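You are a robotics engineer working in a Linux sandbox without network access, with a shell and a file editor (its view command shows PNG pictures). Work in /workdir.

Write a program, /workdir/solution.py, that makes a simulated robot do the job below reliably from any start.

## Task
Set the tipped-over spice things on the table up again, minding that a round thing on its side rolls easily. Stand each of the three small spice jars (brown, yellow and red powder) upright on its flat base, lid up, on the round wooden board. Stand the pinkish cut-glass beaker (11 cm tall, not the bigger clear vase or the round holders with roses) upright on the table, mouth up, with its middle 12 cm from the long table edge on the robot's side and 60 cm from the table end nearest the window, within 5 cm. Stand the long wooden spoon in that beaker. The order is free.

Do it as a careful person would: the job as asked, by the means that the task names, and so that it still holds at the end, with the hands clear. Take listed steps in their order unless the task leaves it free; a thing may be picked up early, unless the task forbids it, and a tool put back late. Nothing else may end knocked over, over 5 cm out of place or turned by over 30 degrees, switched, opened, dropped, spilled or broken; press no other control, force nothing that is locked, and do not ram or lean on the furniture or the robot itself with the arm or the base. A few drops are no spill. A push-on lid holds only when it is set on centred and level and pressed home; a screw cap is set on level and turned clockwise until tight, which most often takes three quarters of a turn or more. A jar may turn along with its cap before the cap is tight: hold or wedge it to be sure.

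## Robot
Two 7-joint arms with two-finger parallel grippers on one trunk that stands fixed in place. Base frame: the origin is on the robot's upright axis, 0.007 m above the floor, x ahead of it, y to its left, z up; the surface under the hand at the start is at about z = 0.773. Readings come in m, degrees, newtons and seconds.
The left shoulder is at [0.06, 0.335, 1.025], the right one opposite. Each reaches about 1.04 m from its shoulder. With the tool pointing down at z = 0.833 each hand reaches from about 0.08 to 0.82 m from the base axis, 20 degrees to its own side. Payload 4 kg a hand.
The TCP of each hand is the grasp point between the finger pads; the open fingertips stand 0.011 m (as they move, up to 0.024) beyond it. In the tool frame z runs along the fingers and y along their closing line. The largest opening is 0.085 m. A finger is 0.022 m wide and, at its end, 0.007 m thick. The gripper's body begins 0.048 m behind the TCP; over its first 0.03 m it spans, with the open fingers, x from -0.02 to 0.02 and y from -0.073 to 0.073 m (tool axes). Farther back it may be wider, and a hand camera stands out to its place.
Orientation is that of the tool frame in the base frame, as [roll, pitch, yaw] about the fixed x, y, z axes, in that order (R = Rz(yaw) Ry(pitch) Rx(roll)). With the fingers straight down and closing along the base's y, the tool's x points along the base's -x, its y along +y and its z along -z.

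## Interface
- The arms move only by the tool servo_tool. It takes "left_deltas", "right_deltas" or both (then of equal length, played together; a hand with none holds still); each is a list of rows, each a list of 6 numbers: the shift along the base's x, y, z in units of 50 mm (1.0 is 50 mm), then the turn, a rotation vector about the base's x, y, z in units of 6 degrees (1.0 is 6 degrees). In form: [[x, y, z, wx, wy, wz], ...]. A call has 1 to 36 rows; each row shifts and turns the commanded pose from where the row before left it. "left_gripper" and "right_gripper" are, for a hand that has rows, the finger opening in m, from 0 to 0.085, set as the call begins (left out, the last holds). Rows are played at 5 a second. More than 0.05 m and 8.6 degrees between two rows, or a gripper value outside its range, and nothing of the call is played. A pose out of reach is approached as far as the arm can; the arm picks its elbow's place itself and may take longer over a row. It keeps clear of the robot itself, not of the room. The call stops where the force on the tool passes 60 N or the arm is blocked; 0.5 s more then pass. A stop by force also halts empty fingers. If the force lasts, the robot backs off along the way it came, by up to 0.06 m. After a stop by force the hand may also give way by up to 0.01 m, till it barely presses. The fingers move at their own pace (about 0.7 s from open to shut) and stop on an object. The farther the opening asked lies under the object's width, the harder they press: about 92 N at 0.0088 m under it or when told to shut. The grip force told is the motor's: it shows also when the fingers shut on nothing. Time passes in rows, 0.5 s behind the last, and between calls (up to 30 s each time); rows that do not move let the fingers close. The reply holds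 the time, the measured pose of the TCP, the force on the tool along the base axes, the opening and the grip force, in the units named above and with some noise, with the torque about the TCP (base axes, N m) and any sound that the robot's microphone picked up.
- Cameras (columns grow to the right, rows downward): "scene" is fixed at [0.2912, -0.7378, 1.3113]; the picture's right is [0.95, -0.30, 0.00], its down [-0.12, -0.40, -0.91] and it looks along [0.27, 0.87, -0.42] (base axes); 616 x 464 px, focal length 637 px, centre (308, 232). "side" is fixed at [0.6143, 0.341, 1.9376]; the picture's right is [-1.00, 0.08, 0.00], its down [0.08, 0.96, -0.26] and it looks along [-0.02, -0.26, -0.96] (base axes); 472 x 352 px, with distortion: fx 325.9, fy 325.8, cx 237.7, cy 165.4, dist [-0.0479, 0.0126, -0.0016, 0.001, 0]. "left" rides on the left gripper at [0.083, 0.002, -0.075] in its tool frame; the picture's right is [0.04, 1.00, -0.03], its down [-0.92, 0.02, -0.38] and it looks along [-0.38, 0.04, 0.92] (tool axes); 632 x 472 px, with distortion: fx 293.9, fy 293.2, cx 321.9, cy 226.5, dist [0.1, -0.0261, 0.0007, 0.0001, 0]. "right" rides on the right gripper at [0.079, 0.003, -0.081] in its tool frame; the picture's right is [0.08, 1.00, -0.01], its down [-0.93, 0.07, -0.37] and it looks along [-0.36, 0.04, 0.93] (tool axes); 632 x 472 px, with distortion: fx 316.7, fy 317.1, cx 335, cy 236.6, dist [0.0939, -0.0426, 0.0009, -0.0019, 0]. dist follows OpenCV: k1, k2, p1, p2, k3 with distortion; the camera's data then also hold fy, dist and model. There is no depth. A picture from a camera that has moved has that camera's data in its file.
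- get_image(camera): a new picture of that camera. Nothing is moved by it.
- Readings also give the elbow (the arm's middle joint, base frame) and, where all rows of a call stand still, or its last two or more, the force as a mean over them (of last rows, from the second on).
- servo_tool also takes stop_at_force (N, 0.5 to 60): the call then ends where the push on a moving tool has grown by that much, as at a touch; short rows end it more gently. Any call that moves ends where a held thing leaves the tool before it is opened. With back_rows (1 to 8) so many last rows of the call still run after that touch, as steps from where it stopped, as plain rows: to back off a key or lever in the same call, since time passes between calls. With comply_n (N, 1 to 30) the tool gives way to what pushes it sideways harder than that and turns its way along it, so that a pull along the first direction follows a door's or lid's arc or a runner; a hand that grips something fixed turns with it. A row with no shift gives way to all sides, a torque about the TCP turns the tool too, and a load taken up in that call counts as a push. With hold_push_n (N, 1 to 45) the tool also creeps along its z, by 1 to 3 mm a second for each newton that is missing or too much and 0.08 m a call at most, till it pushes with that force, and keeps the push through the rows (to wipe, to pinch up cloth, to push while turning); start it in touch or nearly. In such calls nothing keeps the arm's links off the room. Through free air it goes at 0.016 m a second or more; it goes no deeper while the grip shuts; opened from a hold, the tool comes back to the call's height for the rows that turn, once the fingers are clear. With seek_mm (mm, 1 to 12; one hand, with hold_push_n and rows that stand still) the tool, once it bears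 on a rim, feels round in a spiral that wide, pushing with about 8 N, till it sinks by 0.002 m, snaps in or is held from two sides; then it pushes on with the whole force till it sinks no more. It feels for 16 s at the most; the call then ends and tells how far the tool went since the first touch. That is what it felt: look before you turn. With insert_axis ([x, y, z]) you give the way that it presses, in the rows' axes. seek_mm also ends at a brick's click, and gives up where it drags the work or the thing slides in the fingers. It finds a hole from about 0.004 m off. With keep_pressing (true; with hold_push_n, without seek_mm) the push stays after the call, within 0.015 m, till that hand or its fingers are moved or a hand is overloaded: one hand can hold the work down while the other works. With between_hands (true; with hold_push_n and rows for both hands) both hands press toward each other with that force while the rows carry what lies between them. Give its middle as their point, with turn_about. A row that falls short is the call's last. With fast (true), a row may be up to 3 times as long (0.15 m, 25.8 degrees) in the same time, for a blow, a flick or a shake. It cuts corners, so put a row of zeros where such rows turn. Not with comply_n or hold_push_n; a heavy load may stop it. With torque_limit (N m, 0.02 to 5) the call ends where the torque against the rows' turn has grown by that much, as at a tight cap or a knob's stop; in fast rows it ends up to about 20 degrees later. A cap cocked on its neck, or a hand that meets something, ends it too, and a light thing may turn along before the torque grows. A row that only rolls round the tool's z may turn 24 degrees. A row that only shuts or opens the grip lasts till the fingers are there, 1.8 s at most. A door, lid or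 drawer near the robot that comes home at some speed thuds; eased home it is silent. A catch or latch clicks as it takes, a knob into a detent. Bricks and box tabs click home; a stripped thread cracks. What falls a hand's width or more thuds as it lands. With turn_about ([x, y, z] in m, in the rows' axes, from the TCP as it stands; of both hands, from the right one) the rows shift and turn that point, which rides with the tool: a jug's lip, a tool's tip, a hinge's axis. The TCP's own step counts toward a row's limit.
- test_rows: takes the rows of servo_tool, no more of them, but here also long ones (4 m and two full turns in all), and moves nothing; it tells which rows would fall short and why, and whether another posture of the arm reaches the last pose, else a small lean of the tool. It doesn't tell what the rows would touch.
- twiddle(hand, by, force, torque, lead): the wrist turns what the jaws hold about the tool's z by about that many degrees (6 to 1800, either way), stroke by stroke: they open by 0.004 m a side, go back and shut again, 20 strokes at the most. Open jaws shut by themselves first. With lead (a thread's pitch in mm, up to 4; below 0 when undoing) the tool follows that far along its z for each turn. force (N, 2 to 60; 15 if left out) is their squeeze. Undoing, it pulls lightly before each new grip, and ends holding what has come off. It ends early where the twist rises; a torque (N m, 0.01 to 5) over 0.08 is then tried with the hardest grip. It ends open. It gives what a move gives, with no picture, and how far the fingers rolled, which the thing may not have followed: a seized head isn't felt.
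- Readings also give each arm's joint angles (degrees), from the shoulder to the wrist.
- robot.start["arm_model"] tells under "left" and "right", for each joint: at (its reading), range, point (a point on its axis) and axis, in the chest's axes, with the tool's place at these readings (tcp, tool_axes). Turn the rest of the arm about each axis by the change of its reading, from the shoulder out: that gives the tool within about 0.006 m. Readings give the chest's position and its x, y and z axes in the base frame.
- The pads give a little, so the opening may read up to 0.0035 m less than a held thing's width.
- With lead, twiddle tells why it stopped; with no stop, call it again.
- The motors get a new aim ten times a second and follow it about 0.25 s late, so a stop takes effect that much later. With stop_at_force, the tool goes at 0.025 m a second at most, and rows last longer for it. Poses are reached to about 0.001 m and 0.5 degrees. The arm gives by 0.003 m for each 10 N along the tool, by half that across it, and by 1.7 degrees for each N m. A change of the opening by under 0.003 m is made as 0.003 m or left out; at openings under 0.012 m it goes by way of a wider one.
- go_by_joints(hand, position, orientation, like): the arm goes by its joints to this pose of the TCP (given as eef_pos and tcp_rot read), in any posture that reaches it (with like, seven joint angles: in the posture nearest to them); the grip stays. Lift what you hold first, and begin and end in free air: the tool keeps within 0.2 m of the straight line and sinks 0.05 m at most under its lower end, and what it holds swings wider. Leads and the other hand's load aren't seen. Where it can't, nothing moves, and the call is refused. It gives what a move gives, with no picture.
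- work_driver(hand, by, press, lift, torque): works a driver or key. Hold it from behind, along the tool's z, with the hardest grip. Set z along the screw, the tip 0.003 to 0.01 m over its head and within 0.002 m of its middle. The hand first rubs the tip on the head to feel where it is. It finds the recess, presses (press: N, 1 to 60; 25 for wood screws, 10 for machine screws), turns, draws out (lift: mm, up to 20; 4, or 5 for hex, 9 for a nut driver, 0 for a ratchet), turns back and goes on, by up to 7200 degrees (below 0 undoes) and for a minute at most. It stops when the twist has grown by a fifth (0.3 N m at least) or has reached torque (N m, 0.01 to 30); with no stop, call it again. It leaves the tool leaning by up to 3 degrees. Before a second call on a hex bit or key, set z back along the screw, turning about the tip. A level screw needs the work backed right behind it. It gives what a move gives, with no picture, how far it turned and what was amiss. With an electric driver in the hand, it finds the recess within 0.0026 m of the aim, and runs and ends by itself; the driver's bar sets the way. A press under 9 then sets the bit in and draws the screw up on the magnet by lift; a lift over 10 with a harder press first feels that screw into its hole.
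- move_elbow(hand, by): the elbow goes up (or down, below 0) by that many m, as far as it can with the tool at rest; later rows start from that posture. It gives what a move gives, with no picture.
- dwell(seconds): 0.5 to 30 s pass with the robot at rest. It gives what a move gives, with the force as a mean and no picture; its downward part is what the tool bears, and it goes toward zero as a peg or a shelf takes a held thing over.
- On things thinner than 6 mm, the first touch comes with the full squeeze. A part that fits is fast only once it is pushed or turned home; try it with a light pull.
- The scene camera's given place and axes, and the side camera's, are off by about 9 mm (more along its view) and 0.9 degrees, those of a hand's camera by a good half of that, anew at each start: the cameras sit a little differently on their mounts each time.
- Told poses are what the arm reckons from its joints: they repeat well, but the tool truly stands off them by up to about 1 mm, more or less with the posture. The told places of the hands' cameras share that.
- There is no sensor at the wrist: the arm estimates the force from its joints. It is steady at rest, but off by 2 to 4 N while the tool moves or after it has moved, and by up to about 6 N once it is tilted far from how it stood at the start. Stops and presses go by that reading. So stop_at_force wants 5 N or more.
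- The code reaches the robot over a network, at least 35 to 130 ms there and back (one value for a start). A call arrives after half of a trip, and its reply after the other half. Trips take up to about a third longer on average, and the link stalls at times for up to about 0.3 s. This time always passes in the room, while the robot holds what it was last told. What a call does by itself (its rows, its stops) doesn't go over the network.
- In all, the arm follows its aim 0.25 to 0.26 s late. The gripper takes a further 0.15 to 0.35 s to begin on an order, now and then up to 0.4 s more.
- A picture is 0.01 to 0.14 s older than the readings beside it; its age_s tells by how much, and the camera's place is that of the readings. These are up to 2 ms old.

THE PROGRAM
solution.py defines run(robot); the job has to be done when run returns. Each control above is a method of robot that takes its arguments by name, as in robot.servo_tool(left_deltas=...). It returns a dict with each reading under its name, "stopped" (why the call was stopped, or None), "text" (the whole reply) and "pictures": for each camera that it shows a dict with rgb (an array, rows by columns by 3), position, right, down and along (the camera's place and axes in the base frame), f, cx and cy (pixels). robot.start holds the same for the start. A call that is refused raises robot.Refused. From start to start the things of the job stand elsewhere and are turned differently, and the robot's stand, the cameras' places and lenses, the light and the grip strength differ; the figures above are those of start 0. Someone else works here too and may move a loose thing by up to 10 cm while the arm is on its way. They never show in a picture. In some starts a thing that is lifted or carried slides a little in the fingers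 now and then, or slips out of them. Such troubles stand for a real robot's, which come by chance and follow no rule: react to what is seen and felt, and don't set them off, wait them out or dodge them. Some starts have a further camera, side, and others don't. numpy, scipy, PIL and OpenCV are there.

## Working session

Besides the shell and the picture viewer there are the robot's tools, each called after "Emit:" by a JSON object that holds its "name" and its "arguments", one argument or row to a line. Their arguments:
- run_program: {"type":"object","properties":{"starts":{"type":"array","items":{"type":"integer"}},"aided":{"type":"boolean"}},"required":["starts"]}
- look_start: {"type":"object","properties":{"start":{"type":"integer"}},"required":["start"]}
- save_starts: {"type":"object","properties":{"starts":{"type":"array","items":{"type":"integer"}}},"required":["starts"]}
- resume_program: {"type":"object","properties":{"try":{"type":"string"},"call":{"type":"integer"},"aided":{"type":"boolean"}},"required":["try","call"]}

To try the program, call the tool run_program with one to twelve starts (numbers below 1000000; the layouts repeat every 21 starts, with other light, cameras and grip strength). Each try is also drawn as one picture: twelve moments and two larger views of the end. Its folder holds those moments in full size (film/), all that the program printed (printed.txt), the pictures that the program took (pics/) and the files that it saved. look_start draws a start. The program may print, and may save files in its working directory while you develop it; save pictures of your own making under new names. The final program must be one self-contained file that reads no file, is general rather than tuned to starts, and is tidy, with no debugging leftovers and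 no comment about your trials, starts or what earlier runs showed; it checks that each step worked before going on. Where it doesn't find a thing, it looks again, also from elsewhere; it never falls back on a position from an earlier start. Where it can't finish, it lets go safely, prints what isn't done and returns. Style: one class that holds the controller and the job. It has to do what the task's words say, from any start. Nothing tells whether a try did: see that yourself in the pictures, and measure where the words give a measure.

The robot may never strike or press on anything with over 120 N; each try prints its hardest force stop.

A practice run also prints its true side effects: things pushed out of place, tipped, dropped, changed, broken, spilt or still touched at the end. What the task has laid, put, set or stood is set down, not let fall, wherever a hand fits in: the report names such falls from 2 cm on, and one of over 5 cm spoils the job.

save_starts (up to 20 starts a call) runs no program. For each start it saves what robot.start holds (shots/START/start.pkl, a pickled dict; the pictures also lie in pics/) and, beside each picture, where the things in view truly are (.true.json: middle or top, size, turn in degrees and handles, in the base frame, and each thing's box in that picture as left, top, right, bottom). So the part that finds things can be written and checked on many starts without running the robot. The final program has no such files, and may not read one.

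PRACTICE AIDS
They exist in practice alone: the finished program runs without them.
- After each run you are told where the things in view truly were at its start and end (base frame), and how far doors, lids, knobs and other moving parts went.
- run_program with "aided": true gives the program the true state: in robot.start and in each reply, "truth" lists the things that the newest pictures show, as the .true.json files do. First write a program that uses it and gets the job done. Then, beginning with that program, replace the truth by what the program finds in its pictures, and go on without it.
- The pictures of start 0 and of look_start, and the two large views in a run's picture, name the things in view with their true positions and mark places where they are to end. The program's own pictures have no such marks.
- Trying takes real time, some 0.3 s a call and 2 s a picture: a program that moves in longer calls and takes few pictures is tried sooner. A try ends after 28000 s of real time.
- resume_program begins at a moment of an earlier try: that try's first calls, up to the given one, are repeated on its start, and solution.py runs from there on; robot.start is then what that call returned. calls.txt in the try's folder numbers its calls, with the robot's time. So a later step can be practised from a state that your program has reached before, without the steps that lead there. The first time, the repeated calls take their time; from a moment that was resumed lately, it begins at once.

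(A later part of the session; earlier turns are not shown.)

```bash
cd /workdir/runs; for s in 1 4 5 7 8 10 11 13 14 16; do echo "== $s"; grep -E "PLAN|RSS|REFUSED|failed|stopped" 008_start$s/dbg.txt | cut -c1-200; echo tests $(grep -c " test " 008_start$s/dbg.txt); done
```

```text
== 1
PLAN jar left 0.9 0.066 [  0.706   0.175   0.848  11.647 -43.467 -75.   ] [  0.805   0.175   0.87   31.82  -31.82  -45.   ]
  # 56 servo 78.5 l n25 [0.804 0.176 0.871] F[-1. -3. -0.] w0.0421 g26.2 q[ -1  53  -2  71 -53  34  85] e1.28 stopped in row 13 (left hand): the force on the tool changed by as much as was asked; the 
PLAN jar left 1.5 0.066 [   0.606    0.066    0.808   34.017    8.237 -166.388] [ 0.763  0.091  0.87  55.    -0.     0.   ]
  # 112 servo 159.9 l n25 [0.763 0.092 0.871] F[-1. -1. -0.] w0.0428 g25.9 q[  27   49    0   92  117   24 -136] e1.30 stopped in row 13 (left hand): the force on the tool changed by as much as was as
PLAN beaker right 3.6 0.085 [ 0.716 -0.193  0.881 25.    -0.    -0.   ] [ 0.61  -0.28   0.881 12.5   21.651 60.   ]
  # 159 servo 243.0 r n25 [ 0.609 -0.28   0.881] F[ 1. -0.  2.] w0.0749 g26.7 q[-27  40 -30  94  -7  38  70] e1.35 stopped in row 10 (right hand): the force on the tool changed by as much as was asked
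PLAN jar right 2.7 0.066 [ 0.679 -0.1    0.808 26.01  23.42  42.001] [   0.805   -0.006    0.87    27.5     47.631 -120.   ]
  # 215 servo 323.2 r n25 [ 0.803 -0.008  0.871] F[4. 2. 2.] w0.0418 g26.5 q[ 10  60   2  63 -74  41 -76] e1.23 stopped in row 12 (right hand): the force on the tool changed by as much as was asked; t
PLAN beaker right 0.2 0.085 [  0.611  -0.278   0.881   6.47  -24.148 -75.   ] [ 0.552 -0.093  0.881 25.    -0.    -0.   ]
  # 264 servo 413.1 r n25 [ 0.552 -0.091  0.881] F[2. 3. 2.] w0.0742 g25.6 q[ 32  30   0 105  30  26 -58] e1.39 stopped in row 9 (right hand): the force on the tool changed by as much as was asked; th
PLAN spoon left 1.9 0.036 [ 0.474  0.446  0.807  7.877  1.398 10.061] [   0.567   -0.098    0.963   64.839  -23.599 -200.   ]
  # 382 servo 560.3 l n31 [ 0.566 -0.095  0.96 ] F[-1. -3. -3.] w0.0115 g26.7 q[ 92  53  59 116  -9 -27 138] e1.27 stopped in row 12 (left hand): the force on the tool changed by as much as was asked;
RSS 258 cpu 46.3055
tests 0
== 4
PLAN jar left 0.7 0.066 [  0.682   0.07    0.838  11.647 -43.467 -75.   ] [  0.782   0.055   0.86   31.82  -31.82  -45.   ]
  # 57 servo 87.0 l n25 [0.783 0.054 0.861] F[-0. -0. -0.] w0.0428 g55.1 q[  8  53  -6  75 -58  21  83] e1.28 stopped in row 14 (left hand): the force on the tool changed by as much as was asked; the 
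PLAN jar right 2.8 0.066 [ 0.582 -0.115  0.798 34.458  6.134 10.094] [  0.74   -0.018   0.86   55.     -0.    180.   ]
  # 111 servo 182.4 r n25 [ 0.72  -0.02   0.861] F[-2.  2.  2.] w0.0415 g45.7 q[63 58 48 92 76 -3 53] e1.24 stopped in row 10 (right hand): the force on the tool changed by as much as was asked; the c
PLAN beaker right 3.6 0.085 [ 0.667 -0.272  0.872 17.678 17.678 45.   ] [ 0.49  -0.37   0.872 12.5   21.651 60.   ]
  # 161 servo 271.6 r n25 [ 0.49  -0.369  0.873] F[ 1.  1. -2.] w0.076 g64.2 q[-33  29 -12 113 -33  40 108] e1.39 stopped in row 10 (right hand): the force on the tool changed by as much as was asked;
PLAN jar right 2.2 0.066 [ 0.621 -0.187  0.798 27.873 21.168 37.215] [   0.752   -0.102    0.86    38.891   38.891 -135.   ]
  # 217 servo 357.9 r n25 [ 0.75  -0.106  0.86 ] F[ 0. -0.  4.] w0.0415 g45.5 q[-28  78 -76  88 -83 -28 -24] e1.12 stopped in row 10 (right hand): the force on the tool changed by as much as was asked
PLAN beaker right 0.2 0.085 [  0.49   -0.367   0.872  -0.    -25.     90.   ] [  0.511  -0.185   0.872  21.651 -12.5   150.   ]
  # 266 servo 448.8 r n25 [ 0.514 -0.188  0.873] F[-2. -1. -0.] w0.0751 g56.8 q[ 14  30 -21 110  51  41  77] e1.39 stopped in row 8 (right hand): the force on the tool changed by as much as was asked;
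PLAN spoon left 1.4 0.036 [  0.494   0.152   0.797  -2.288   7.666 -73.38 ] [  0.524  -0.203   0.981  44.352 -52.857 -50.   ]
RSS 260 cpu 83.7832
tests 0
== 5
PLAN jar left 1.5 0.066 [   0.602    0.018    0.801   33.467   10.245 -162.98 ] [  0.791   0.097   0.863  53.126 -14.235 -15.   ]
  # 55 servo 86.4 l n25 [0.791 0.096 0.862] F[-1.  3.  3.] w0.0422 g46.9 q[ 37  53  31  92  34 -21 -55] e1.27 stopped in row 13 (left hand): the force on the tool changed by as much as was asked; the 
PLAN jar left 5.7 0.054 [  0.615   0.212   0.801  33.453 -10.289 -17.096] [  0.833   0.171   0.863  47.631 -27.5   150.   ]
  # 114 servo 181.6 l n25 [0.832 0.17  0.865] F[-2.  1.  2.] w0.0416 g38.6 q[-27  75 -69  80 -71 -24 -45] e1.14 stopped in row 12 (left hand): the force on the tool changed by as much as was asked; th
PLAN beaker right 4.8 0.085 [ 0.716 -0.192  0.875 25.    -0.     0.   ] [  0.64   -0.25    0.875  12.5   -21.651 -60.   ]
  # 159 servo 268.2 r n25 [ 0.642 -0.251  0.876] F[ 0.  1. -1.] w0.0756 g47.9 q[ 40  47  39  80  -7  52 -69] e1.31 stopped in row 9 (right hand): the force on the tool changed by as much as was asked;
PLAN jar right 3.5 0.066 [   0.666   -0.111    0.801   10.999   10.199 -137.164] [ 0.809  0.006  0.863 64.952 37.5   30.   ]
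  # 220 servo 371.1 r n25 [0.808 0.007 0.863] F[-2.  1.  1.] w0.0413 g33.6 q[ 25  63   7  89  12 -51 -12] e1.21 stopped in row 14 (right hand): the force on the tool changed by as much as was asked; t
PLAN beaker right 0.1 0.085 [  0.64   -0.252   0.877  17.678 -17.678 -45.   ] [ 0.565 -0.093  0.877 25.    -0.     0.   ]
  # 268 servo 458.6 r n25 [ 0.565 -0.093  0.878] F[-1.  2. -1.] w0.0766 g48.3 q[ 38  31   7 106  32  20 -61] e1.38 stopped in row 9 (right hand): the force on the tool changed by as much as was asked;
PLAN spoon left 0.4 0.036 [  0.547   0.229   0.8    -5.139   6.131 -50.028] [  0.581  -0.101   0.957  59.756 -34.5   -30.   ]
  # 353 servo 577.3 l n31 [ 0.583 -0.1    0.95 ] F[-2.  2.  2.] w0.0116 g48.7 q[ 64  42  26 117 -10 -44 -14] e1.33 stopped in row 21 (left hand): the force on the tool changed by as much as was asked;
RSS 259 cpu 91.2011
tests 0
== 7
PLAN jar left 1.7 0.066 [  0.622   0.122   0.807  39.602 -21.371 -28.353] [  0.805   0.095   0.87   31.82  -31.82  135.   ]
  # 59 servo 83.0 l n25 [0.806 0.092 0.872] F[-1.  2.  1.] w0.042 g37.0 q[ -20   78  -79   69 -101  -39   -4] e1.11 stopped in row 9 (left hand): the force on the tool changed by as much as was asked;
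PLAN jar right 2.1 0.066 [ 0.588 -0.063  0.807 44.477  6.844  8.748] [  0.763   0.011   0.87   45.     -0.    180.   ]
  # 114 servo 176.8 r n25 [0.765 0.011 0.875] F[-0.  1. -2.] w0.0423 g37.1 q[ 65  70  72  73 109 -34   6] e1.16 stopped in row 11 (right hand): the force on the tool changed by as much as was asked; t
PLAN jar right 7.7 0.066 [   0.648   -0.151    0.808   28.122   20.836 -143.465] [ 0.777 -0.072  0.87  47.631 27.5   30.   ]
  # 179 servo 278.1 r n25 [ 0.778 -0.071  0.868] F[ 1.  3. -3.] w0.0416 g36.8 q[  3  52 -18  91  14 -16   6] e1.28 stopped in row 15 (right hand): the force on the tool changed by as much as was asked
PLAN beaker right 0.0 0.085 [ 0.685 -0.261  0.882 25.    -0.    -0.   ] [ 0.534 -0.151  0.882 25.    -0.     0.   ]
  # 228 servo 363.3 r n25 [ 0.533 -0.151  0.882] F[-1. -0.  0.] w0.0744 g37.0 q[ 44  26  22 114   1  17 -27] e1.40 stopped in row 10 (right hand): the force on the tool changed by as much as was asked
PLAN spoon left 0.8 0.036 [ 0.559  0.47   0.807 -1.053 -7.93  82.439] [  0.546  -0.159   0.961  52.857 -44.352 -40.   ]
  # 344 servo 529.7 l n31 [ 0.549 -0.155  0.955] F[-0.  2.  1.] w0.0112 g62.6 q[ 25  42 -31 112 -26 -42  35] e1.34 stopped in row 18 (left hand): the force on the tool changed by as much as was asked;
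RSS 258 cpu 40.9472
tests 0
== 8
PLAN jar left 1.2 0.066 [  0.653   0.173   0.842  11.647 -43.467 -75.   ] [  0.751   0.177   0.864  31.82  -31.82  -45.   ]
  # 50 servo 74.7 l n25 [0.753 0.176 0.865] F[ 1. -0.  0.] w0.042 g77.2 q[ -7  49 -12  86 -63  25 101] e1.30 stopped in row 12 (left hand): the force on the tool changed by as much as was asked; the c
PLAN jar left 1.6 0.066 [   0.551    0.058    0.802   33.773    9.185 -164.786] [ 0.719  0.099  0.864 55.    -0.    -0.   ]
  # 107 servo 158.2 l n25 [0.719 0.097 0.866] F[-0. -1. -2.] w0.0416 g65.4 q[  19   47  -15  100  118   35 -133] e1.31 stopped in row 13 (left hand): the force on the tool changed by as much as was as
PLAN jar right 6.9 0.054 [ 0.596 -0.099  0.799 43.437 33.737 37.836] [   0.738    0.021    0.864   24.749   24.749 -135.   ]
  # 161 servo 246.2 r n25 [0.736 0.017 0.864] F[-2. -2.  2.] w0.0416 g63.7 q[   4   56  -35   72 -148  -24    2] e1.26 stopped in row 12 (right hand): the force on the tool changed by as much as was a
PLAN beaker right 0.0 0.085 [ 0.666 -0.178  0.876 25.    -0.     0.   ] [ 0.508 -0.099  0.876 25.    -0.     0.   ]
  # 199 servo 315.2 r n36 [ 0.665 -0.18   0.897] F[-0. -2. -3.] w0.0728 g48.0 q[ 27  36  16  91  -5  29 -12] e1.36 stopped in row 3 (right hand): the force on the tool changed by as much as was asked;
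PLAN beaker right 0.1 0.085 [ 0.67  -0.186  0.877  6.47  24.148 75.   ] [  0.508  -0.099   0.877 -12.5    21.651 120.   ]
  # 248 servo 405.0 r n25 [ 0.508 -0.102  0.879] F[ 1. -2.  1.] w0.076 g81.9 q[  0  42 -19  85 -15  61 113] e1.33 stopped in row 9 (right hand): the force on the tool changed by as much as was asked; 
PLAN spoon left 1.4 0.036 [   0.39     0.243    0.802    6.303   16.86  -110.499] [  0.526  -0.115   0.987  45.197 -37.924 -40.   ]
  # 342 servo 528.2 l n31 [ 0.526 -0.112  0.978] F[ 0.  0. -0.] w0.0116 g83.8 q[ 76  32  43 116  34 -24 -48] e1.38 stopped in row 21 (left hand): the force on the tool changed by as much as was asked;
RSS 258 cpu 48.6562
tests 0
== 10
PLAN jar left 0.6 0.066 [  0.679   0.07    0.843  11.647 -43.467 -75.   ] [  0.783   0.061   0.865  31.82  -31.82  -45.   ]
  # 50 servo 88.5 l n25 [0.783 0.061 0.865] F[-1. -0. -1.] w0.0417 g42.5 q[  6  53  -8  76 -55  21  82] e1.28 stopped in row 15 (left hand): the force on the tool changed by as much as was asked; the 
PLAN jar right 5.5 0.066 [ 0.6   -0.197  0.8   43.164 34.086 38.298] [   0.766   -0.103    0.865   24.749   24.749 -135.   ]
  # 111 servo 185.1 r n25 [ 0.765 -0.105  0.865] F[-0. -2.  2.] w0.0417 g42.8 q[ -11   58  -43   72 -150  -28   16] e1.25 stopped in row 14 (right hand): the force on the tool changed by as much as wa
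PLAN jar right 7.3 0.066 [ 0.537 -0.029  0.803 24.197  6.287 14.566] [  0.737  -0.011   0.865  65.     -0.    180.   ]
  # 171 servo 285.8 r n25 [ 0.735 -0.011  0.866] F[-1. -2.  3.] w0.0428 g69.0 q[ 77  84  80  94  53 -22  46] e1.06 stopped in row 12 (right hand): the force on the tool changed by as much as was asked
PLAN beaker right 0.0 0.085 [ 0.662 -0.288  0.878 17.678 17.678 45.   ] [ 0.506 -0.184  0.878 17.678 17.678 45.   ]
REFIT failed 79 beaker [ 0.664 -0.303  0.832] ax[0. 0. 1.] sz1.02 sc0.22 ~cut glass beaker [ 31 -62   1] was beaker [ 0.662 -0.289  0.832] ax[0. 0. 1.] sz1.02 sc0.69 ~cut glass beaker [ 28 -49   1]
PLAN beaker right 0.0 0.085 [   0.632   -0.241    0.878   12.5     21.651 -120.   ] [   0.506   -0.184    0.878    6.47    24.148 -105.   ]
  # 251 servo 457.4 r n25 [ 0.505 -0.183  0.879] F[-0. -2. -2.] w0.0753 g55.0 q[ 11  28  11 109 -43  43 -74] e1.39 stopped in row 12 (right hand): the force on the tool changed by as much as was asked
PLAN spoon left 1.1 0.036 [ 0.539  0.156  0.802 -0.965 -7.942 83.075] [  0.514  -0.195   0.959  44.352 -52.857 -50.   ]
  # 289 servo 537.4 l n4 [0.515 0.129 0.825] F[-0.  1. -0.] w0.0 g57.0 q[ 24  38   8  96 -18  45 -88] e1.35 stopped in row 4 (left hand): the held thing left the tool; the commanded pose is now the me
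PLAN spoon left 1.8 0.036 [  0.516   0.133   0.802  -0.873  -7.952 -96.263] [  0.499  -0.198   0.959 -23.599 -64.839  70.   ]
  # 374 servo 673.9 l n31 [ 0.499 -0.194  0.953] F[-1.  0.  1.] w0.012 g70.9 q[ 19  57 -10  72 -69  68 -55] e1.25 stopped in row 24 (left hand): the force on the tool changed by as much as was asked; 
RSS 259 cpu 148.1346
tests 0
== 11
PLAN jar left 1.0 0.066 [  0.683   0.042   0.856  11.647 -43.467 -75.   ] [  0.78    0.024   0.878  31.82  -31.82  -45.   ]
  # 50 servo 78.7 l n25 [0.777 0.026 0.878] F[-2.  1. -2.] w0.042 g42.0 q[ 12  51  -4  74 -50  22  73] e1.28 stopped in row 13 (left hand): the force on the tool changed by as much as was asked; the c
PLAN jar right 1.9 0.066 [ 0.583 -0.085  0.815 44.869 -3.436 -4.379] [  0.73   -0.052   0.878  43.467 -11.647 165.   ]
  # 102 servo 164.8 r n25 [ 0.727 -0.049  0.877] F[ 1. -0. -0.] w0.0428 g46.8 q[ 26  51 -17  79  78  46  73] e1.29 stopped in row 13 (right hand): the force on the tool changed by as much as was asked
PLAN beaker right 3.6 0.085 [  0.616  -0.302   0.889   6.47  -24.148 -75.   ] [  0.43   -0.37    0.889  -0.    -25.    -90.   ]
  # 152 servo 248.4 r n25 [ 0.432 -0.369  0.891] F[-0. -0. -5.] w0.074 g46.5 q[  30   24   24  114   16   46 -108] e1.41 stopped in row 8 (right hand): the force on the tool changed by as much as was 
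PLAN jar right 2.4 0.066 [ 0.617 -0.223  0.816 29.496 18.84  32.568] [   0.744   -0.157    0.878   38.891   38.891 -135.   ]
  # 207 servo 335.6 r n25 [ 0.742 -0.158  0.878] F[-2. -2. -1.] w0.042 g42.0 q[ -33   71  -71   89 -102  -22  -10] e1.17 stopped in row 14 (right hand): the force on the tool changed by as much as was
PLAN beaker right 0.1 0.085 [  0.432  -0.366   0.888   6.47  -24.148 105.   ] [  0.484  -0.195   0.888  17.678 -17.678 135.   ]
  # 256 servo 419.9 r n25 [ 0.483 -0.191  0.89 ] F[ 1.  0. -4.] w0.0748 g46.6 q[ 15  29 -26 110  50  52  60] e1.39 stopped in row 12 (right hand): the force on the tool changed by as much as was asked
PLAN spoon left 2.1 0.036 [  0.634   0.091   0.815   0.371   7.991 -92.659] [  0.492  -0.201   0.968  44.352 -52.857 -50.   ]
  # 339 servo 530.6 l n30 [ 0.493 -0.202  0.961] F[ 0.  3. -1.] w0.0116 g47.4 q[ 44  39  -9 115  -6 -44  10] e1.35 stopped in row 24 (left hand): the force on the tool changed by as much as was asked;
RSS 258 cpu 53.6476
tests 0
== 13
PLAN jar left 1.0 0.066 [  0.7     0.055   0.844  11.647 -43.467 -75.   ] [  0.794   0.045   0.866  31.82  -31.82  -45.   ]
  # 56 servo 89.9 l n25 [0.794 0.045 0.868] F[ 0. -1.  1.] w0.0415 g20.9 q[ 13  54   0  71 -54  26  75] e1.27 stopped in row 16 (left hand): the force on the tool changed by as much as was asked; the 
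PLAN jar right 2.2 0.066 [ 0.598 -0.096  0.804 34.768  4.027  6.607] [  0.749  -0.032   0.866  55.     -0.    180.   ]
  # 113 servo 180.3 r n25 [ 0.747 -0.033  0.866] F[ 2. -2.  2.] w0.0428 g20.5 q[ 68  69  65  92  60 -16  57] e1.17 stopped in row 12 (right hand): the force on the tool changed by as much as was asked
PLAN jar right 4.4 0.066 [ 0.629 -0.193  0.803 38.012 24.085 32.359] [   0.771   -0.11     0.866   31.82    31.82  -135.   ]
  # 174 servo 276.8 r n25 [ 0.77  -0.112  0.867] F[ 4. -2.  4.] w0.0415 g20.8 q[ -17   59  -46   81 -151  -13   21] e1.24 stopped in row 13 (right hand): the force on the tool changed by as much as wa
PLAN beaker right 0.0 0.085 [  0.669  -0.305   0.878  12.5   -21.651 120.   ] [  0.517  -0.2     0.878  17.678 -17.678 135.   ]
  # 223 servo 365.4 r n25 [ 0.516 -0.199  0.878] F[-1. -1. -1.] w0.0751 g20.7 q[ 28  30  -4 106  39  44  73] e1.39 stopped in row 11 (right hand): the force on the tool changed by as much as was asked
PLAN spoon right 1.1 0.036 [  0.506   0.013   0.803  -3.054   7.394 -67.558] [  0.528  -0.209   0.959  52.857 -44.352 -40.   ]
  # 304 servo 481.4 r n31 [ 0.529 -0.207  0.954] F[ 0. -2.  2.] w0.0115 g21.0 q[  76   43   37  116   66   48 -144] e1.32 stopped in row 21 (right hand): the force on the tool changed by as much as wa
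RSS 260 cpu 57.0059
tests 0
== 14
PLAN jar left 0.8 0.066 [ 0.72   0.151  0.841 43.467 11.647 15.   ] [  0.826   0.147   0.863  31.82  -31.82  -45.   ]
  # 57 servo 83.0 l n25 [0.827 0.146 0.863] F[-2.  1. -1.] w0.0425 g46.5 q[-19  68 -54  66  32  26  27] e1.18 stopped in row 10 (left hand): the force on the tool changed by as much as was asked; the 
PLAN jar left 1.6 0.066 [   0.605    0.058    0.801   33.824    8.996 -165.106] [ 0.784  0.07   0.863 55.    -0.    -0.   ]
  # 116 servo 173.5 l n25 [0.781 0.068 0.867] F[-1.  1.  1.] w0.0415 g41.4 q[  38   51   18   83   74    9 -102] e1.28 stopped in row 11 (left hand): the force on the tool changed by as much as was as
PLAN beaker right 3.8 0.085 [ 0.707 -0.193  0.873 25.    -0.     0.   ] [  0.55   -0.31    0.873  -0.    -25.    -90.   ]
  # 165 servo 261.7 r n25 [ 0.549 -0.312  0.874] F[-1.  2. -4.] w0.0739 g48.1 q[ 43  45  47  90  -9  57 -91] e1.31 stopped in row 13 (right hand): the force on the tool changed by as much as was asked
PLAN jar right 2.4 0.066 [ 0.649 -0.117  0.801 27.655 21.452 37.801] [   0.803   -0.009    0.863   27.5     47.631 -120.   ]
  # 222 servo 354.8 r n25 [ 0.8   -0.015  0.863] F[ 1. -1. -1.] w0.0415 g40.0 q[ 11  60   3  61 -67  42 -83] e1.23 stopped in row 14 (right hand): the force on the tool changed by as much as was asked
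PLAN beaker right 0.2 0.085 [  0.551  -0.309   0.875  -0.    -25.    -90.   ] [ 0.555 -0.104  0.875 25.    -0.     0.   ]
  # 272 servo 450.7 r n25 [ 0.555 -0.102  0.881] F[-1.  1. -4.] w0.0727 g26.2 q[ 28  30  -5 105  36  27 -62] e1.39 stopped in row 11 (right hand): the force on the tool changed by as much as was asked
PLAN spoon left 3.7 0.036 [  0.486   0.514   0.8    -4.134 -17.519  76.722] [  0.58   -0.115   1.011  51.095 -29.5   -30.   ]
  # 373 servo 593.6 l n30 [ 0.581 -0.111  1.006] F[-3. -0.  1.] w0.012 g83.7 q[ 65  30  27 102 -21   0   4] e1.39 stopped in row 16 (left hand): the force on the tool changed by as much as was asked; 
RSS 262 cpu 69.173
tests 0
== 16
PLAN jar left 1.0 0.066 [  0.68    0.186   0.839  11.647 -43.467 -75.   ] [  0.774   0.183   0.862  31.82  -31.82  -45.   ]
  # 56 servo 78.1 l n25 [0.774 0.183 0.862] F[ 1. -0.  0.] w0.0416 g16.2 q[ -6  51  -9  81 -62  28  99] e1.29 stopped in row 13 (left hand): the force on the tool changed by as much as was asked; the 
PLAN jar left 2.0 0.066 [ 0.569  0.045  0.799 42.957 13.405 17.33 ] [   0.739    0.098    0.862   43.467   11.647 -165.   ]
  # 94 servo 146.0 l n10 [0.604 0.065 0.844] F[2. 1. 1.] w0.0353 g0.1 q[ 36  45 -12 101  85  46 -60] e1.32 stopped in row 8 (left hand): the held thing left the tool; the commanded pose is now the mea
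  # 99 go_by_joints REFUSED it found no way there; nothing moved
PLAN jar left 7.2 0.066 [  0.636   0.197   0.799  42.332 -15.263 -19.827] [   0.731    0.135    0.862   38.971   22.5   -150.   ]
  # 149 servo 242.4 l n25 [0.727 0.133 0.864] F[3. 1. 0.] w0.0416 g16.0 q[ 67  71  69  84 -32  26 134] e1.15 stopped in row 8 (left hand): the force on the tool changed by as much as was asked; the co
PLAN jar right 8.4 0.066 [ 0.632 -0.084  0.797 40.99  36.672 41.818] [   0.768    0.022    0.862   24.749   24.749 -135.   ]
  # 202 servo 327.7 r n25 [0.766 0.02  0.863] F[-0. -1.  2.] w0.0416 g15.9 q[   6   60  -35   63 -152  -30    8] e1.24 stopped in row 11 (right hand): the force on the tool changed by as much as was a
PLAN beaker right 0.0 0.085 [ 0.694 -0.172  0.873 25.    -0.     0.   ] [ 0.535 -0.086  0.873 25.    -0.     0.   ]
  # 251 servo 411.5 r n25 [ 0.533 -0.086  0.874] F[-0. -0.  0.] w0.0752 g27.0 q[ 55  31  27 110   2  18 -36] e1.38 stopped in row 9 (right hand): the force on the tool changed by as much as was asked;
PLAN spoon left 1.0 0.036 [   0.464    0.159    0.8      6.038   16.957 -109.601] [  0.548  -0.094   0.954  51.095 -29.5   -30.   ]
  # 334 servo 523.0 l n30 [ 0.547 -0.09   0.947] F[2. 2. 3.] w0.0115 g26.8 q[ 92  54  70 120  32 -37 -74] e1.27 stopped in row 18 (left hand): the force on the tool changed by as much as was asked; th
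RSS 258 cpu 60.8314
tests 0
```

View /workdir/runs/008_start10/film.png

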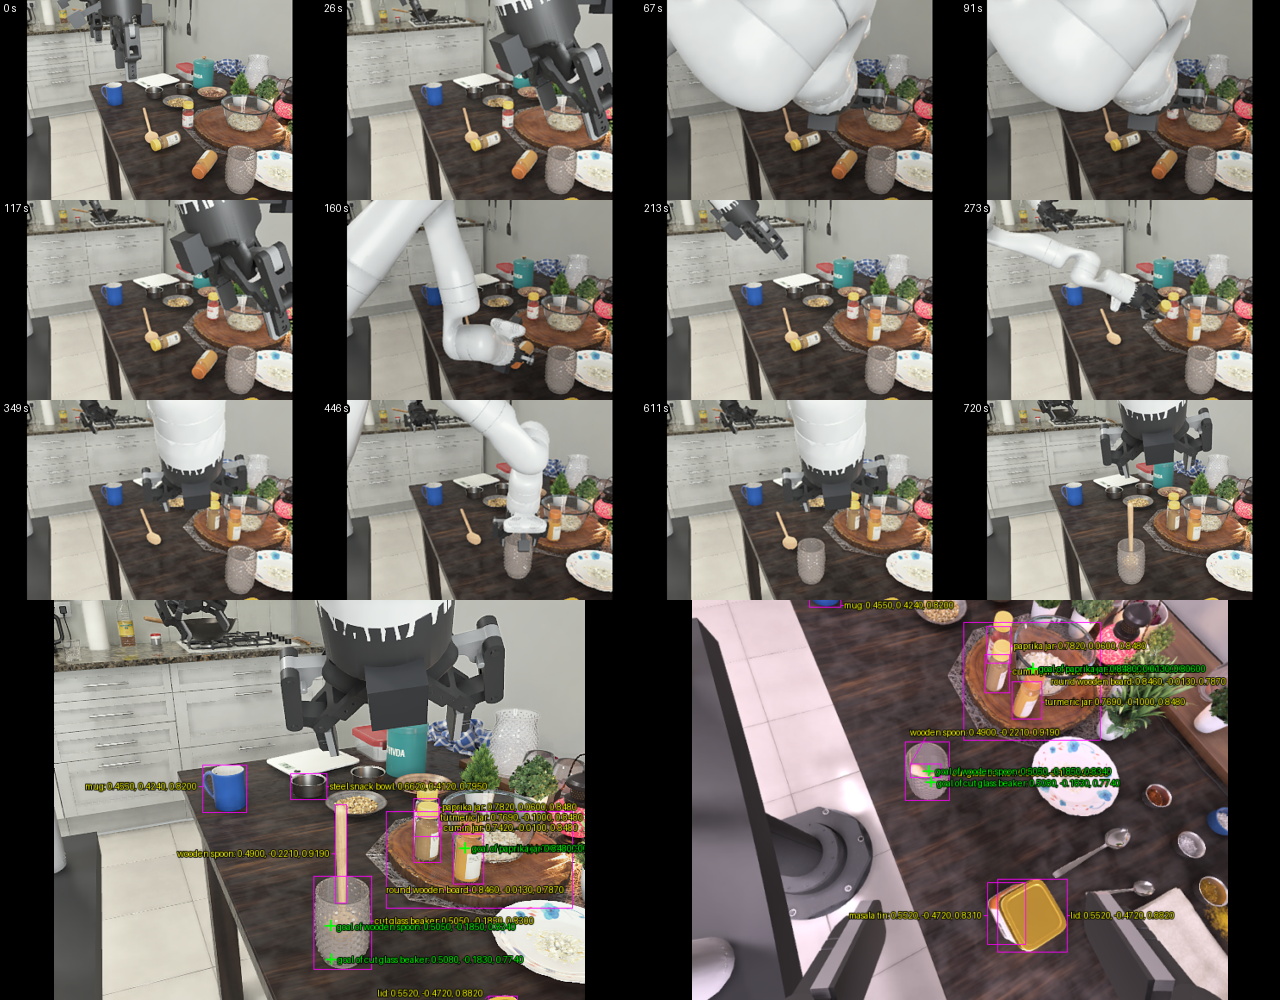

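```bash
cd /workdir/runs; echo; awk '/PLAN spoon/{f=1} f' 008_start4/dbg.txt | cut -c1-190 | head -70; echo; grep -n -A22 "PLAN jar left 2.0" 008_start16/dbg.txt | cut -c1-190
```

```text
PLAN spoon left 1.4 0.036 [  0.494   0.152   0.797  -2.288   7.666 -73.38 ] [  0.524  -0.203   0.981  44.352 -52.857 -50.   ]
  # 294 servo 500.5 r n4 [ 0.45 -0.42  1.12] F[-1. -2.  2.] w0.0852 g0.0 q[-41  18   0  86 -39  94 117] e1.43  
  # 295 servo 504.9 l n14 [0.498 0.14  0.88 ] F[-1. -1.  0.] w0.036 g0.1 q[ 19  37 -12  88  14  62  35] e1.36  
REFIT 102 spoon [0.479 0.203 0.776] ax[ 0.29 -0.96  0.  ] sz1.00 sc0.95 ~wooden spoon [-1  2 -1] moved [0 1 0]
  # 297 servo 507.6 l n4 [0.496 0.147 0.841] F[-0. -0. -0.] w0.036 g0.1 q[ 19  39 -12  91  16  56  35] e1.35  
REFIT 103 spoon [0.479 0.204 0.776] ax[ 0.29 -0.96  0.  ] sz1.00 sc0.90 ~wooden spoon [-1  2 -1] moved [0 0 0]
  # 299 servo 510.7 l n4 [0.495 0.153 0.797] F[-0.  1. -0.] w0.036 g0.8 q[ 19  43 -10  94  17  49  33] e1.33  
  # 300 servo 513.3 l n5 [0.495 0.153 0.797] F[-0.  1. -0.] w0.012 g95.8 q[ 19  43 -10  94  17  49  33] e1.33  
  # 302 servo 515.0 l n4 [0.495 0.153 0.816] F[-0.  0. -1.] w0.012 g61.1 q[ 18  41 -11  93  16  52  34] e1.34  
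  # 303 servo 516.4 l n4 [0.494 0.154 0.834] F[ 0.  1. -1.] w0.0115 g95.8 q[ 18  39 -11  93  16  54  35] e1.35  
  # 304 servo 517.8 l n4 [0.495 0.153 0.854] F[ 0.  1. -1.] w0.0115 g95.4 q[ 18  38 -12  91  15  57  35] e1.36  
  # 305 servo 519.5 l n5 [0.494 0.153 0.882] F[-0. -0. -1.] w0.0115 g96.0 q[ 17  35 -12  90  14  61  36] e1.37  
  # 306 servo 520.9 l n4 [0.495 0.153 0.9  ] F[ 0.  0. -1.] w0.0115 g96.1 q[ 17  34 -13  88  14  64  37] e1.37  
  # 307 servo 522.6 l n5 [0.495 0.137 0.914] F[-1. -0.  0.] w0.0115 g95.5 q[ 19  34 -13  85  14  67  36] e1.37  
  # 308 servo 524.0 l n4 [0.497 0.12  0.92 ] F[ 0.  1. -0.] w0.0115 g96.1 q[ 20  35 -13  83  13  69  34] e1.37  
  # 309 servo 525.6 l n5 [0.498 0.096 0.92 ] F[ 1.  1. -0.] w0.0115 g96.1 q[ 23  36 -13  80  13  70  32] e1.36  
  # 310 servo 527.3 l n5 [0.5   0.071 0.92 ] F[-0. -1. -1.] w0.0115 g96.4 q[ 25  38 -13  76  13  72  31] e1.36  
  # 311 servo 528.8 l n4 [0.501 0.056 0.92 ] F[ 0. -0. -1.] w0.0115 g95.2 q[ 27  39 -13  74  13  73  30] e1.35  
  # 312 servo 530.4 l n5 [0.503 0.032 0.92 ] F[ 0.  0. -0.] w0.0115 g95.4 q[ 29  41 -13  70  13  75  28] e1.34  
  # 313 servo 532.0 l n5 [0.504 0.01  0.922] F[ 1. -0. -1.] w0.0115 g95.6 q[ 31  43 -13  66  13  77  27] e1.33  
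  # 314 servo 533.7 l n5 [ 0.506 -0.013  0.925] F[-1.  1. -1.] w0.0115 g95.5 q[ 32  43 -13  66  13  75  25] e1.33  
  # 315 servo 534.9 l n3 [ 0.506 -0.019  0.924] F[-2.  1. -0.] w0.0115 g95.7 q[ 32  42 -13  67  13  72  24] e1.34  
  # 316 servo 536.3 l n4 [ 0.508 -0.033  0.925] F[ 0. -0.  1.] w0.0115 g95.8 q[ 32  40 -14  72  12  65  22] e1.35  
  # 317 servo 537.8 l n4 [ 0.508 -0.047  0.925] F[-0. -0.  0.] w0.0115 g95.3 q[ 33  38 -14  75  12  59  19] e1.35  
  # 318 servo 539.2 l n4 [ 0.51  -0.059  0.925] F[-1.  1. -0.] w0.0115 g95.8 q[ 32  37 -14  79  11  53  17] e1.36  
  # 319 servo 540.6 l n4 [ 0.51  -0.072  0.924] F[-0.  0. -1.] w0.0115 g96.2 q[ 33  35 -14  83  11  45  15] e1.37  
  # 320 servo 541.9 l n3 [ 0.511 -0.078  0.925] F[-1. -0. -1.] w0.0115 g95.5 q[ 33  35 -14  84  12  42  14] e1.37  
  # 321 servo 543.5 l n5 [ 0.512 -0.097  0.936] F[-1. -1. -1.] w0.0115 g96.5 q[ 34  32 -13  89  11  33  11] e1.38  
INHAND 104 sc0.55/0.65 slide [9 0 0] turn 12 fit wooden spoon [ 1 -2 -6] assumed oon [-8 10  5]
  # 325 servo 545.9 l n6 [ 0.513 -0.088  0.948] F[-0. -1. -1.] w0.0115 g95.6 q[ 32  31 -14  89  10  34  12] e1.39  
  # 326 servo 548.6 l n10 [ 0.513 -0.069  0.953] F[-1. -1. -1.] w0.0115 g95.5 q[ 29  29 -15  92   9  33  14] e1.39  
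  # 327 servo 550.2 l n5 [ 0.515 -0.072  0.965] F[-1.  0. -1.] w0.0115 g95.3 q[ 28  27 -15  97   8  24  12] e1.40  
  # 328 servo 551.7 l n4 [ 0.515 -0.081  0.972] F[-1. -0. -3.] w0.0115 g95.3 q[ 28  26 -15  99   8  20  11] e1.40  
  # 329 servo 553.1 l n4 [ 0.515 -0.09   0.978] F[-1. -0. -2.] w0.0115 g96.0 q[ 28  25 -15 101   7  14  10] e1.41  
  # 330 servo 554.3 l n3 [ 0.516 -0.098  0.981] F[-0.  1. -2.] w0.0115 g96.3 q[ 29  25 -15 103   6  11   9] e1.41  
  # 331 servo 555.8 l n4 [ 0.516 -0.113  0.985] F[-0. -0. -1.] w0.0115 g95.3 q[ 31  25 -14 104   6   6   7] e1.40  
  # 332 servo 557.2 l n4 [ 0.517 -0.124  0.998] F[-1. -1. -2.] w0.0115 g95.7 q[ 33  25 -12 103   5   4   6] e1.40  
  # 333 servo 558.6 l n4 [ 0.517 -0.127  1.017] F[-1. -0. -2.] w0.0115 g94.8 q[ 32  24 -13 102   5   6   6] e1.41  
  # 334 servo 560.1 l n4 [ 0.516 -0.131  1.036] F[-0. -1. -3.] w0.0115 g95.0 q[ 31  22 -15 101   4   7   6] e1.41  
INHAND 106 sc0.65/0.65 slide [-8  0  4] turn 3 fit wooden spoon [-1  0 -6] assumed oon [ 2 -4 -5]
  # 337 servo 562.1 l n5 [ 0.517 -0.136  1.064] F[-0. -1. -2.] w0.0115 g95.8 q[ 32  21 -14  98   4  11   5] e1.42  
INHAND 108 sc0.61/0.62 slide [-8  0 -3] turn 4 fit wooden spoon [ 0 -2  0] assumed oon [ 2 -3 -5]
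  # 340 servo 563.9 l n4 [ 0.517 -0.139  1.081] F[-1. -1. -2.] w0.0115 g95.5 q[ 33  19 -13  97   4  13   4] e1.42  
INHAND 110 sc0.58/0.59 slide [-8  0 -3] turn 4 fit wooden spoon [ 0 -3  0] assumed oon [ 2 -4 -5]
  # 343 servo 565.8 l n4 [ 0.516 -0.141  1.1  ] F[-1. -2. -3.] w0.0115 g95.4 q[ 31  19 -16  95   2  15   6] e1.42  
INHAND 112 sc0.58/0.61 slide [-8  0  0] turn 3 fit wooden spoon [ 0  0 -1] assumed oon [ 2 -3 -5]
  # 346 servo 567.8 l n5 [ 0.517 -0.157  1.107] F[-0. -2. -1.] w0.0115 g95.5 q[ 36  19 -12  95   4  12   2] e1.42  
INHAND 114 sc0.63/0.63 slide [-8  0 -5] turn 4 fit wooden spoon [ 1 -3  3] assumed oon [ 3 -4 -5]
  # 349 servo 569.6 l n4 [ 0.517 -0.168  1.113] F[-1. -1. -2.] w0.0115 g95.4 q[ 37  19 -11  95   4   9   0] e1.42  
INHAND 116 sc0.61/0.59 slide [-7  0  2] turn 3 fit wooden spoon [ 0  0 -5] assumed oon [ 3 -4 -5]
  # 352 servo 571.6 l n5 [ 0.519 -0.184  1.113] F[-1. -1. -2.] w0.0115 g95.7 q[41 20 -7 95  4  6 -1] e1.42  
INHAND 118 sc0.57/0.58 slide [-8  0  5] turn 3 fit wooden spoon [  0   0 -10] assumed oon [ 3 -3 -7]
  # 355 servo 573.5 l n4 [ 0.517 -0.197  1.109] F[-2. -0. -1.] w0.0115 g95.7 q[45 21 -4 94  5  6 -3] e1.42  
INHAND 120 sc0.54/0.59 slide [-7  0  4] turn 5 fit wooden spoon [  0  -1 -10] assumed oon [ 2 -3 -7]
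  # 358 servo 575.1 l n3 [ 0.524 -0.202  1.113] F[-1. -1. -2.] w0.0115 g95.1 q[43 23 -6 87  4 16 -2] e1.41  
REFIT 122 beaker [ 0.51  -0.183  0.826] ax[0. 0. 1.] sz1.01 sc0.69 ~cut glass beaker [0 1 1] moved [0 2 0]
  # 361 servo 585.7 l n31 [ 0.525 -0.201  0.973] F[-1.  0.  5.] w0.0115 g96.0 q[46 33 -2 99  5 -5 -3] e1.38  
  # 362 servo 588.3 l n5 [ 0.525 -0.201  0.973] F[-1. -1. -2.] w0.036 g0.2 q[ 46  33  -2 100   5  -5  -3] e1.38  
  # 363 servo 591.0 l n10 [ 0.481 -0.148  1.019] F[-1. -2. -2.] w0.036 g0.0 q[ 44  21  -4 109   5  -4  -3] e1.42  
  # 364 servo 593.4 l n8 [ 0.481 -0.148  1.168] F[-1. -0. -2.] w0.036 g0.0 q[ 40  17 -10  76   3  46  -1] e1.43  
  # 365 go_by 600.0 l n0 [0.45  0.419 1.169] F[-0.  0. -1.] w0.036 g0.1 q[-39   9   4  87 -40  92 115] e1.44  
  # 366 servo 601.9 r n6 [ 0.449 -0.42   1.169] F[-1.  0.  1.] w0.0852 g0.0 q[-40  15   0  78 -37 100 110] e1.43  
  # 367 go_by 603.1 r n0 [ 0.449 -0.42   1.168] F[ 2. -1.  0.] w0.0852 g0.2 q[-42  10   1  87 -40  92 115] e1.44  
  # 383 servo 618.5 r n5 [ 0.461 -0.54   1.168] F[-2. -1.  0.] w0.0852 g0.1 q[ 26   5  68  85 -17  73  43] e1.44  
  # 384 go_by 623.1 r n0 [ 0.45  -0.42   1.169] F[-0.  0.  0.] w0.0852 g0.1 q[-39   9   4  87 -41  92 115] e1.44  
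  # 385 servo 624.7 l n5 [0.459 0.539 1.169] F[ 0. -1. -2.] w0.0852 g0.0 q[ 28   4  68  86 -15  72  41] e1.44  
  # 386 go_by 629.3 l n0 [0.45  0.42  1.168] F[-1.  1. -1.] w0.0852 g0.0 q[-38   9   5  87 -41  92 115] e1.44  
SURVEY 124 table 0.7705 place [ 0.511 -0.185  0.77 ] board [ 0.85  -0.016  0.77 ] 1.0414 0.4372
     jar [ 0.746 -0.02   0.846] ax[0. 0. 1.] sz1.00 sc0.86 ~cumin jar [0 0 1]
     jar [ 0.756 -0.1    0.845] ax[0. 0. 1.] sz1.00 sc0.82 ~turmeric jar [0 0 1]

61:PLAN jar left 2.0 0.066 [ 0.569  0.045  0.799 42.957 13.405 17.33 ] [   0.739    0.098    0.862   43.467   11.647 -165.   ]
62-  # 84 servo 124.9 r n6 [ 0.45  -0.421  1.12 ] F[-1. -0.  2.] w0.0853 g0.1 q[-50  18   0  98 -53  93 124] e1.42  
63-  # 85 servo 132.2 l n25 [0.511 0.026 0.858] F[ 2. -0.  0.] w0.0664 g0.1 q[  48   41  -13  106   78   53 -136] e1.34  
64-REFIT 34 jar [0.583 0.049 0.794] ax[-0.96 -0.29  0.  ] sz1.00 sc0.96 ~cumin jar [-2  0  0] moved [0 0 0]
65-  # 87 servo 134.9 l n4 [0.538 0.036 0.831] F[2. 0. 2.] w0.0664 g0.0 q[  44   45  -12  106   84   50 -139] e1.32  
66-REFIT 35 jar [0.582 0.049 0.794] ax[-0.96 -0.29  0.  ] sz1.00 sc1.03 ~cumin jar [-2  0  0] moved [0 0 0]
67-  # 89 servo 137.8 l n4 [0.568 0.044 0.799] F[0. 1. 0.] w0.0664 g0.1 q[  42   50  -10  103   87   47 -140] e1.30  
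68-  # 90 servo 140.0 l n5 [0.569 0.044 0.799] F[1. 1. 0.] w0.042 g21.4 q[  42   50  -10  103   87   47 -140] e1.30  
69-  # 92 servo 142.1 l n4 [0.568 0.043 0.816] F[2. 0. 3.] w0.0416 g15.8 q[  42   48  -10  103   85   47 -138] e1.31  
70-  # 93 servo 144.0 l n7 [0.578 0.051 0.826] F[ 2.  0. -1.] w0.0416 g15.3 q[  40   46  -11  103   85   47 -117] e1.31  
71-  # 94 servo 146.0 l n10 [0.604 0.065 0.844] F[2. 1. 1.] w0.0353 g0.1 q[ 36  45 -12 101  85  46 -60] e1.32 stopped in row 8 (left hand): the held thing left the tool; the commanded pose i
72-  # 96 servo 149.8 l n5 [0.604 0.065 0.844] F[ 3.  0. -0.] w0.0664 g0.1 q[ 36  45 -12 101  85  46 -60] e1.32  
73-  # 97 servo 152.3 l n10 [0.546 0.048 0.904] F[ 2.  0. -0.] w0.0664 g0.0 q[ 40  36 -15 105  76  52 -55] e1.36  
74-  # 98 servo 154.7 l n9 [0.546 0.048 1.12 ] F[ 1.  1. -0.] w0.0659 g0.0 q[ 32  21 -23  81  49  70 -13] e1.42  
75-  # 99 go_by_joints REFUSED it found no way there; nothing moved
76-  # 100 servo 159.0 l n14 [0.45 0.42 1.12] F[-0. -0.  0.] w0.0659 g0.1 q[-37  11   6  94 -41  86 121] e1.44  
77-  # 101 go_by 160.1 l n0 [0.45 0.42 1.12] F[-0. -1.  0.] w0.0659 g0.2 q[-41  11   2  94 -40  86 121] e1.44  
78-  # 102 servo 162.1 r n7 [ 0.45  -0.421  1.12 ] F[-0. -1.  1.] w0.0853 g0.1 q[-42  12   0  92 -39  87 109] e1.44  
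79-  # 103 go_by 163.4 r n0 [ 0.45 -0.42  1.12] F[-1. -1.  1.] w0.0853 g0.1 q[-43  11   0  94 -40  85 120] e1.44  
80-  # 119 servo 177.8 r n5 [ 0.46  -0.536  1.15 ] F[ 0. -1.  0.] w0.0853 g0.2 q[ 22   7  65  86 -19  74  50] e1.44  
81-  # 120 go_by 182.2 r n0 [ 0.45  -0.42   1.119] F[ 1. -3.  0.] w0.0853 g0.1 q[-43  11   0  94 -40  85 120] e1.44  
82-  # 121 servo 183.7 l n5 [0.46  0.535 1.151] F[ 1. -1. -0.] w0.0853 g0.1 q[ 20   6  62  86 -17  73  49] e1.44  
83-  # 122 go_by 188.2 l n0 [0.45 0.42 1.12] F[-2. -0.  0.] w0.0853 g0.1 q[-42  11   1  94 -40  85 121] e1.44  
```

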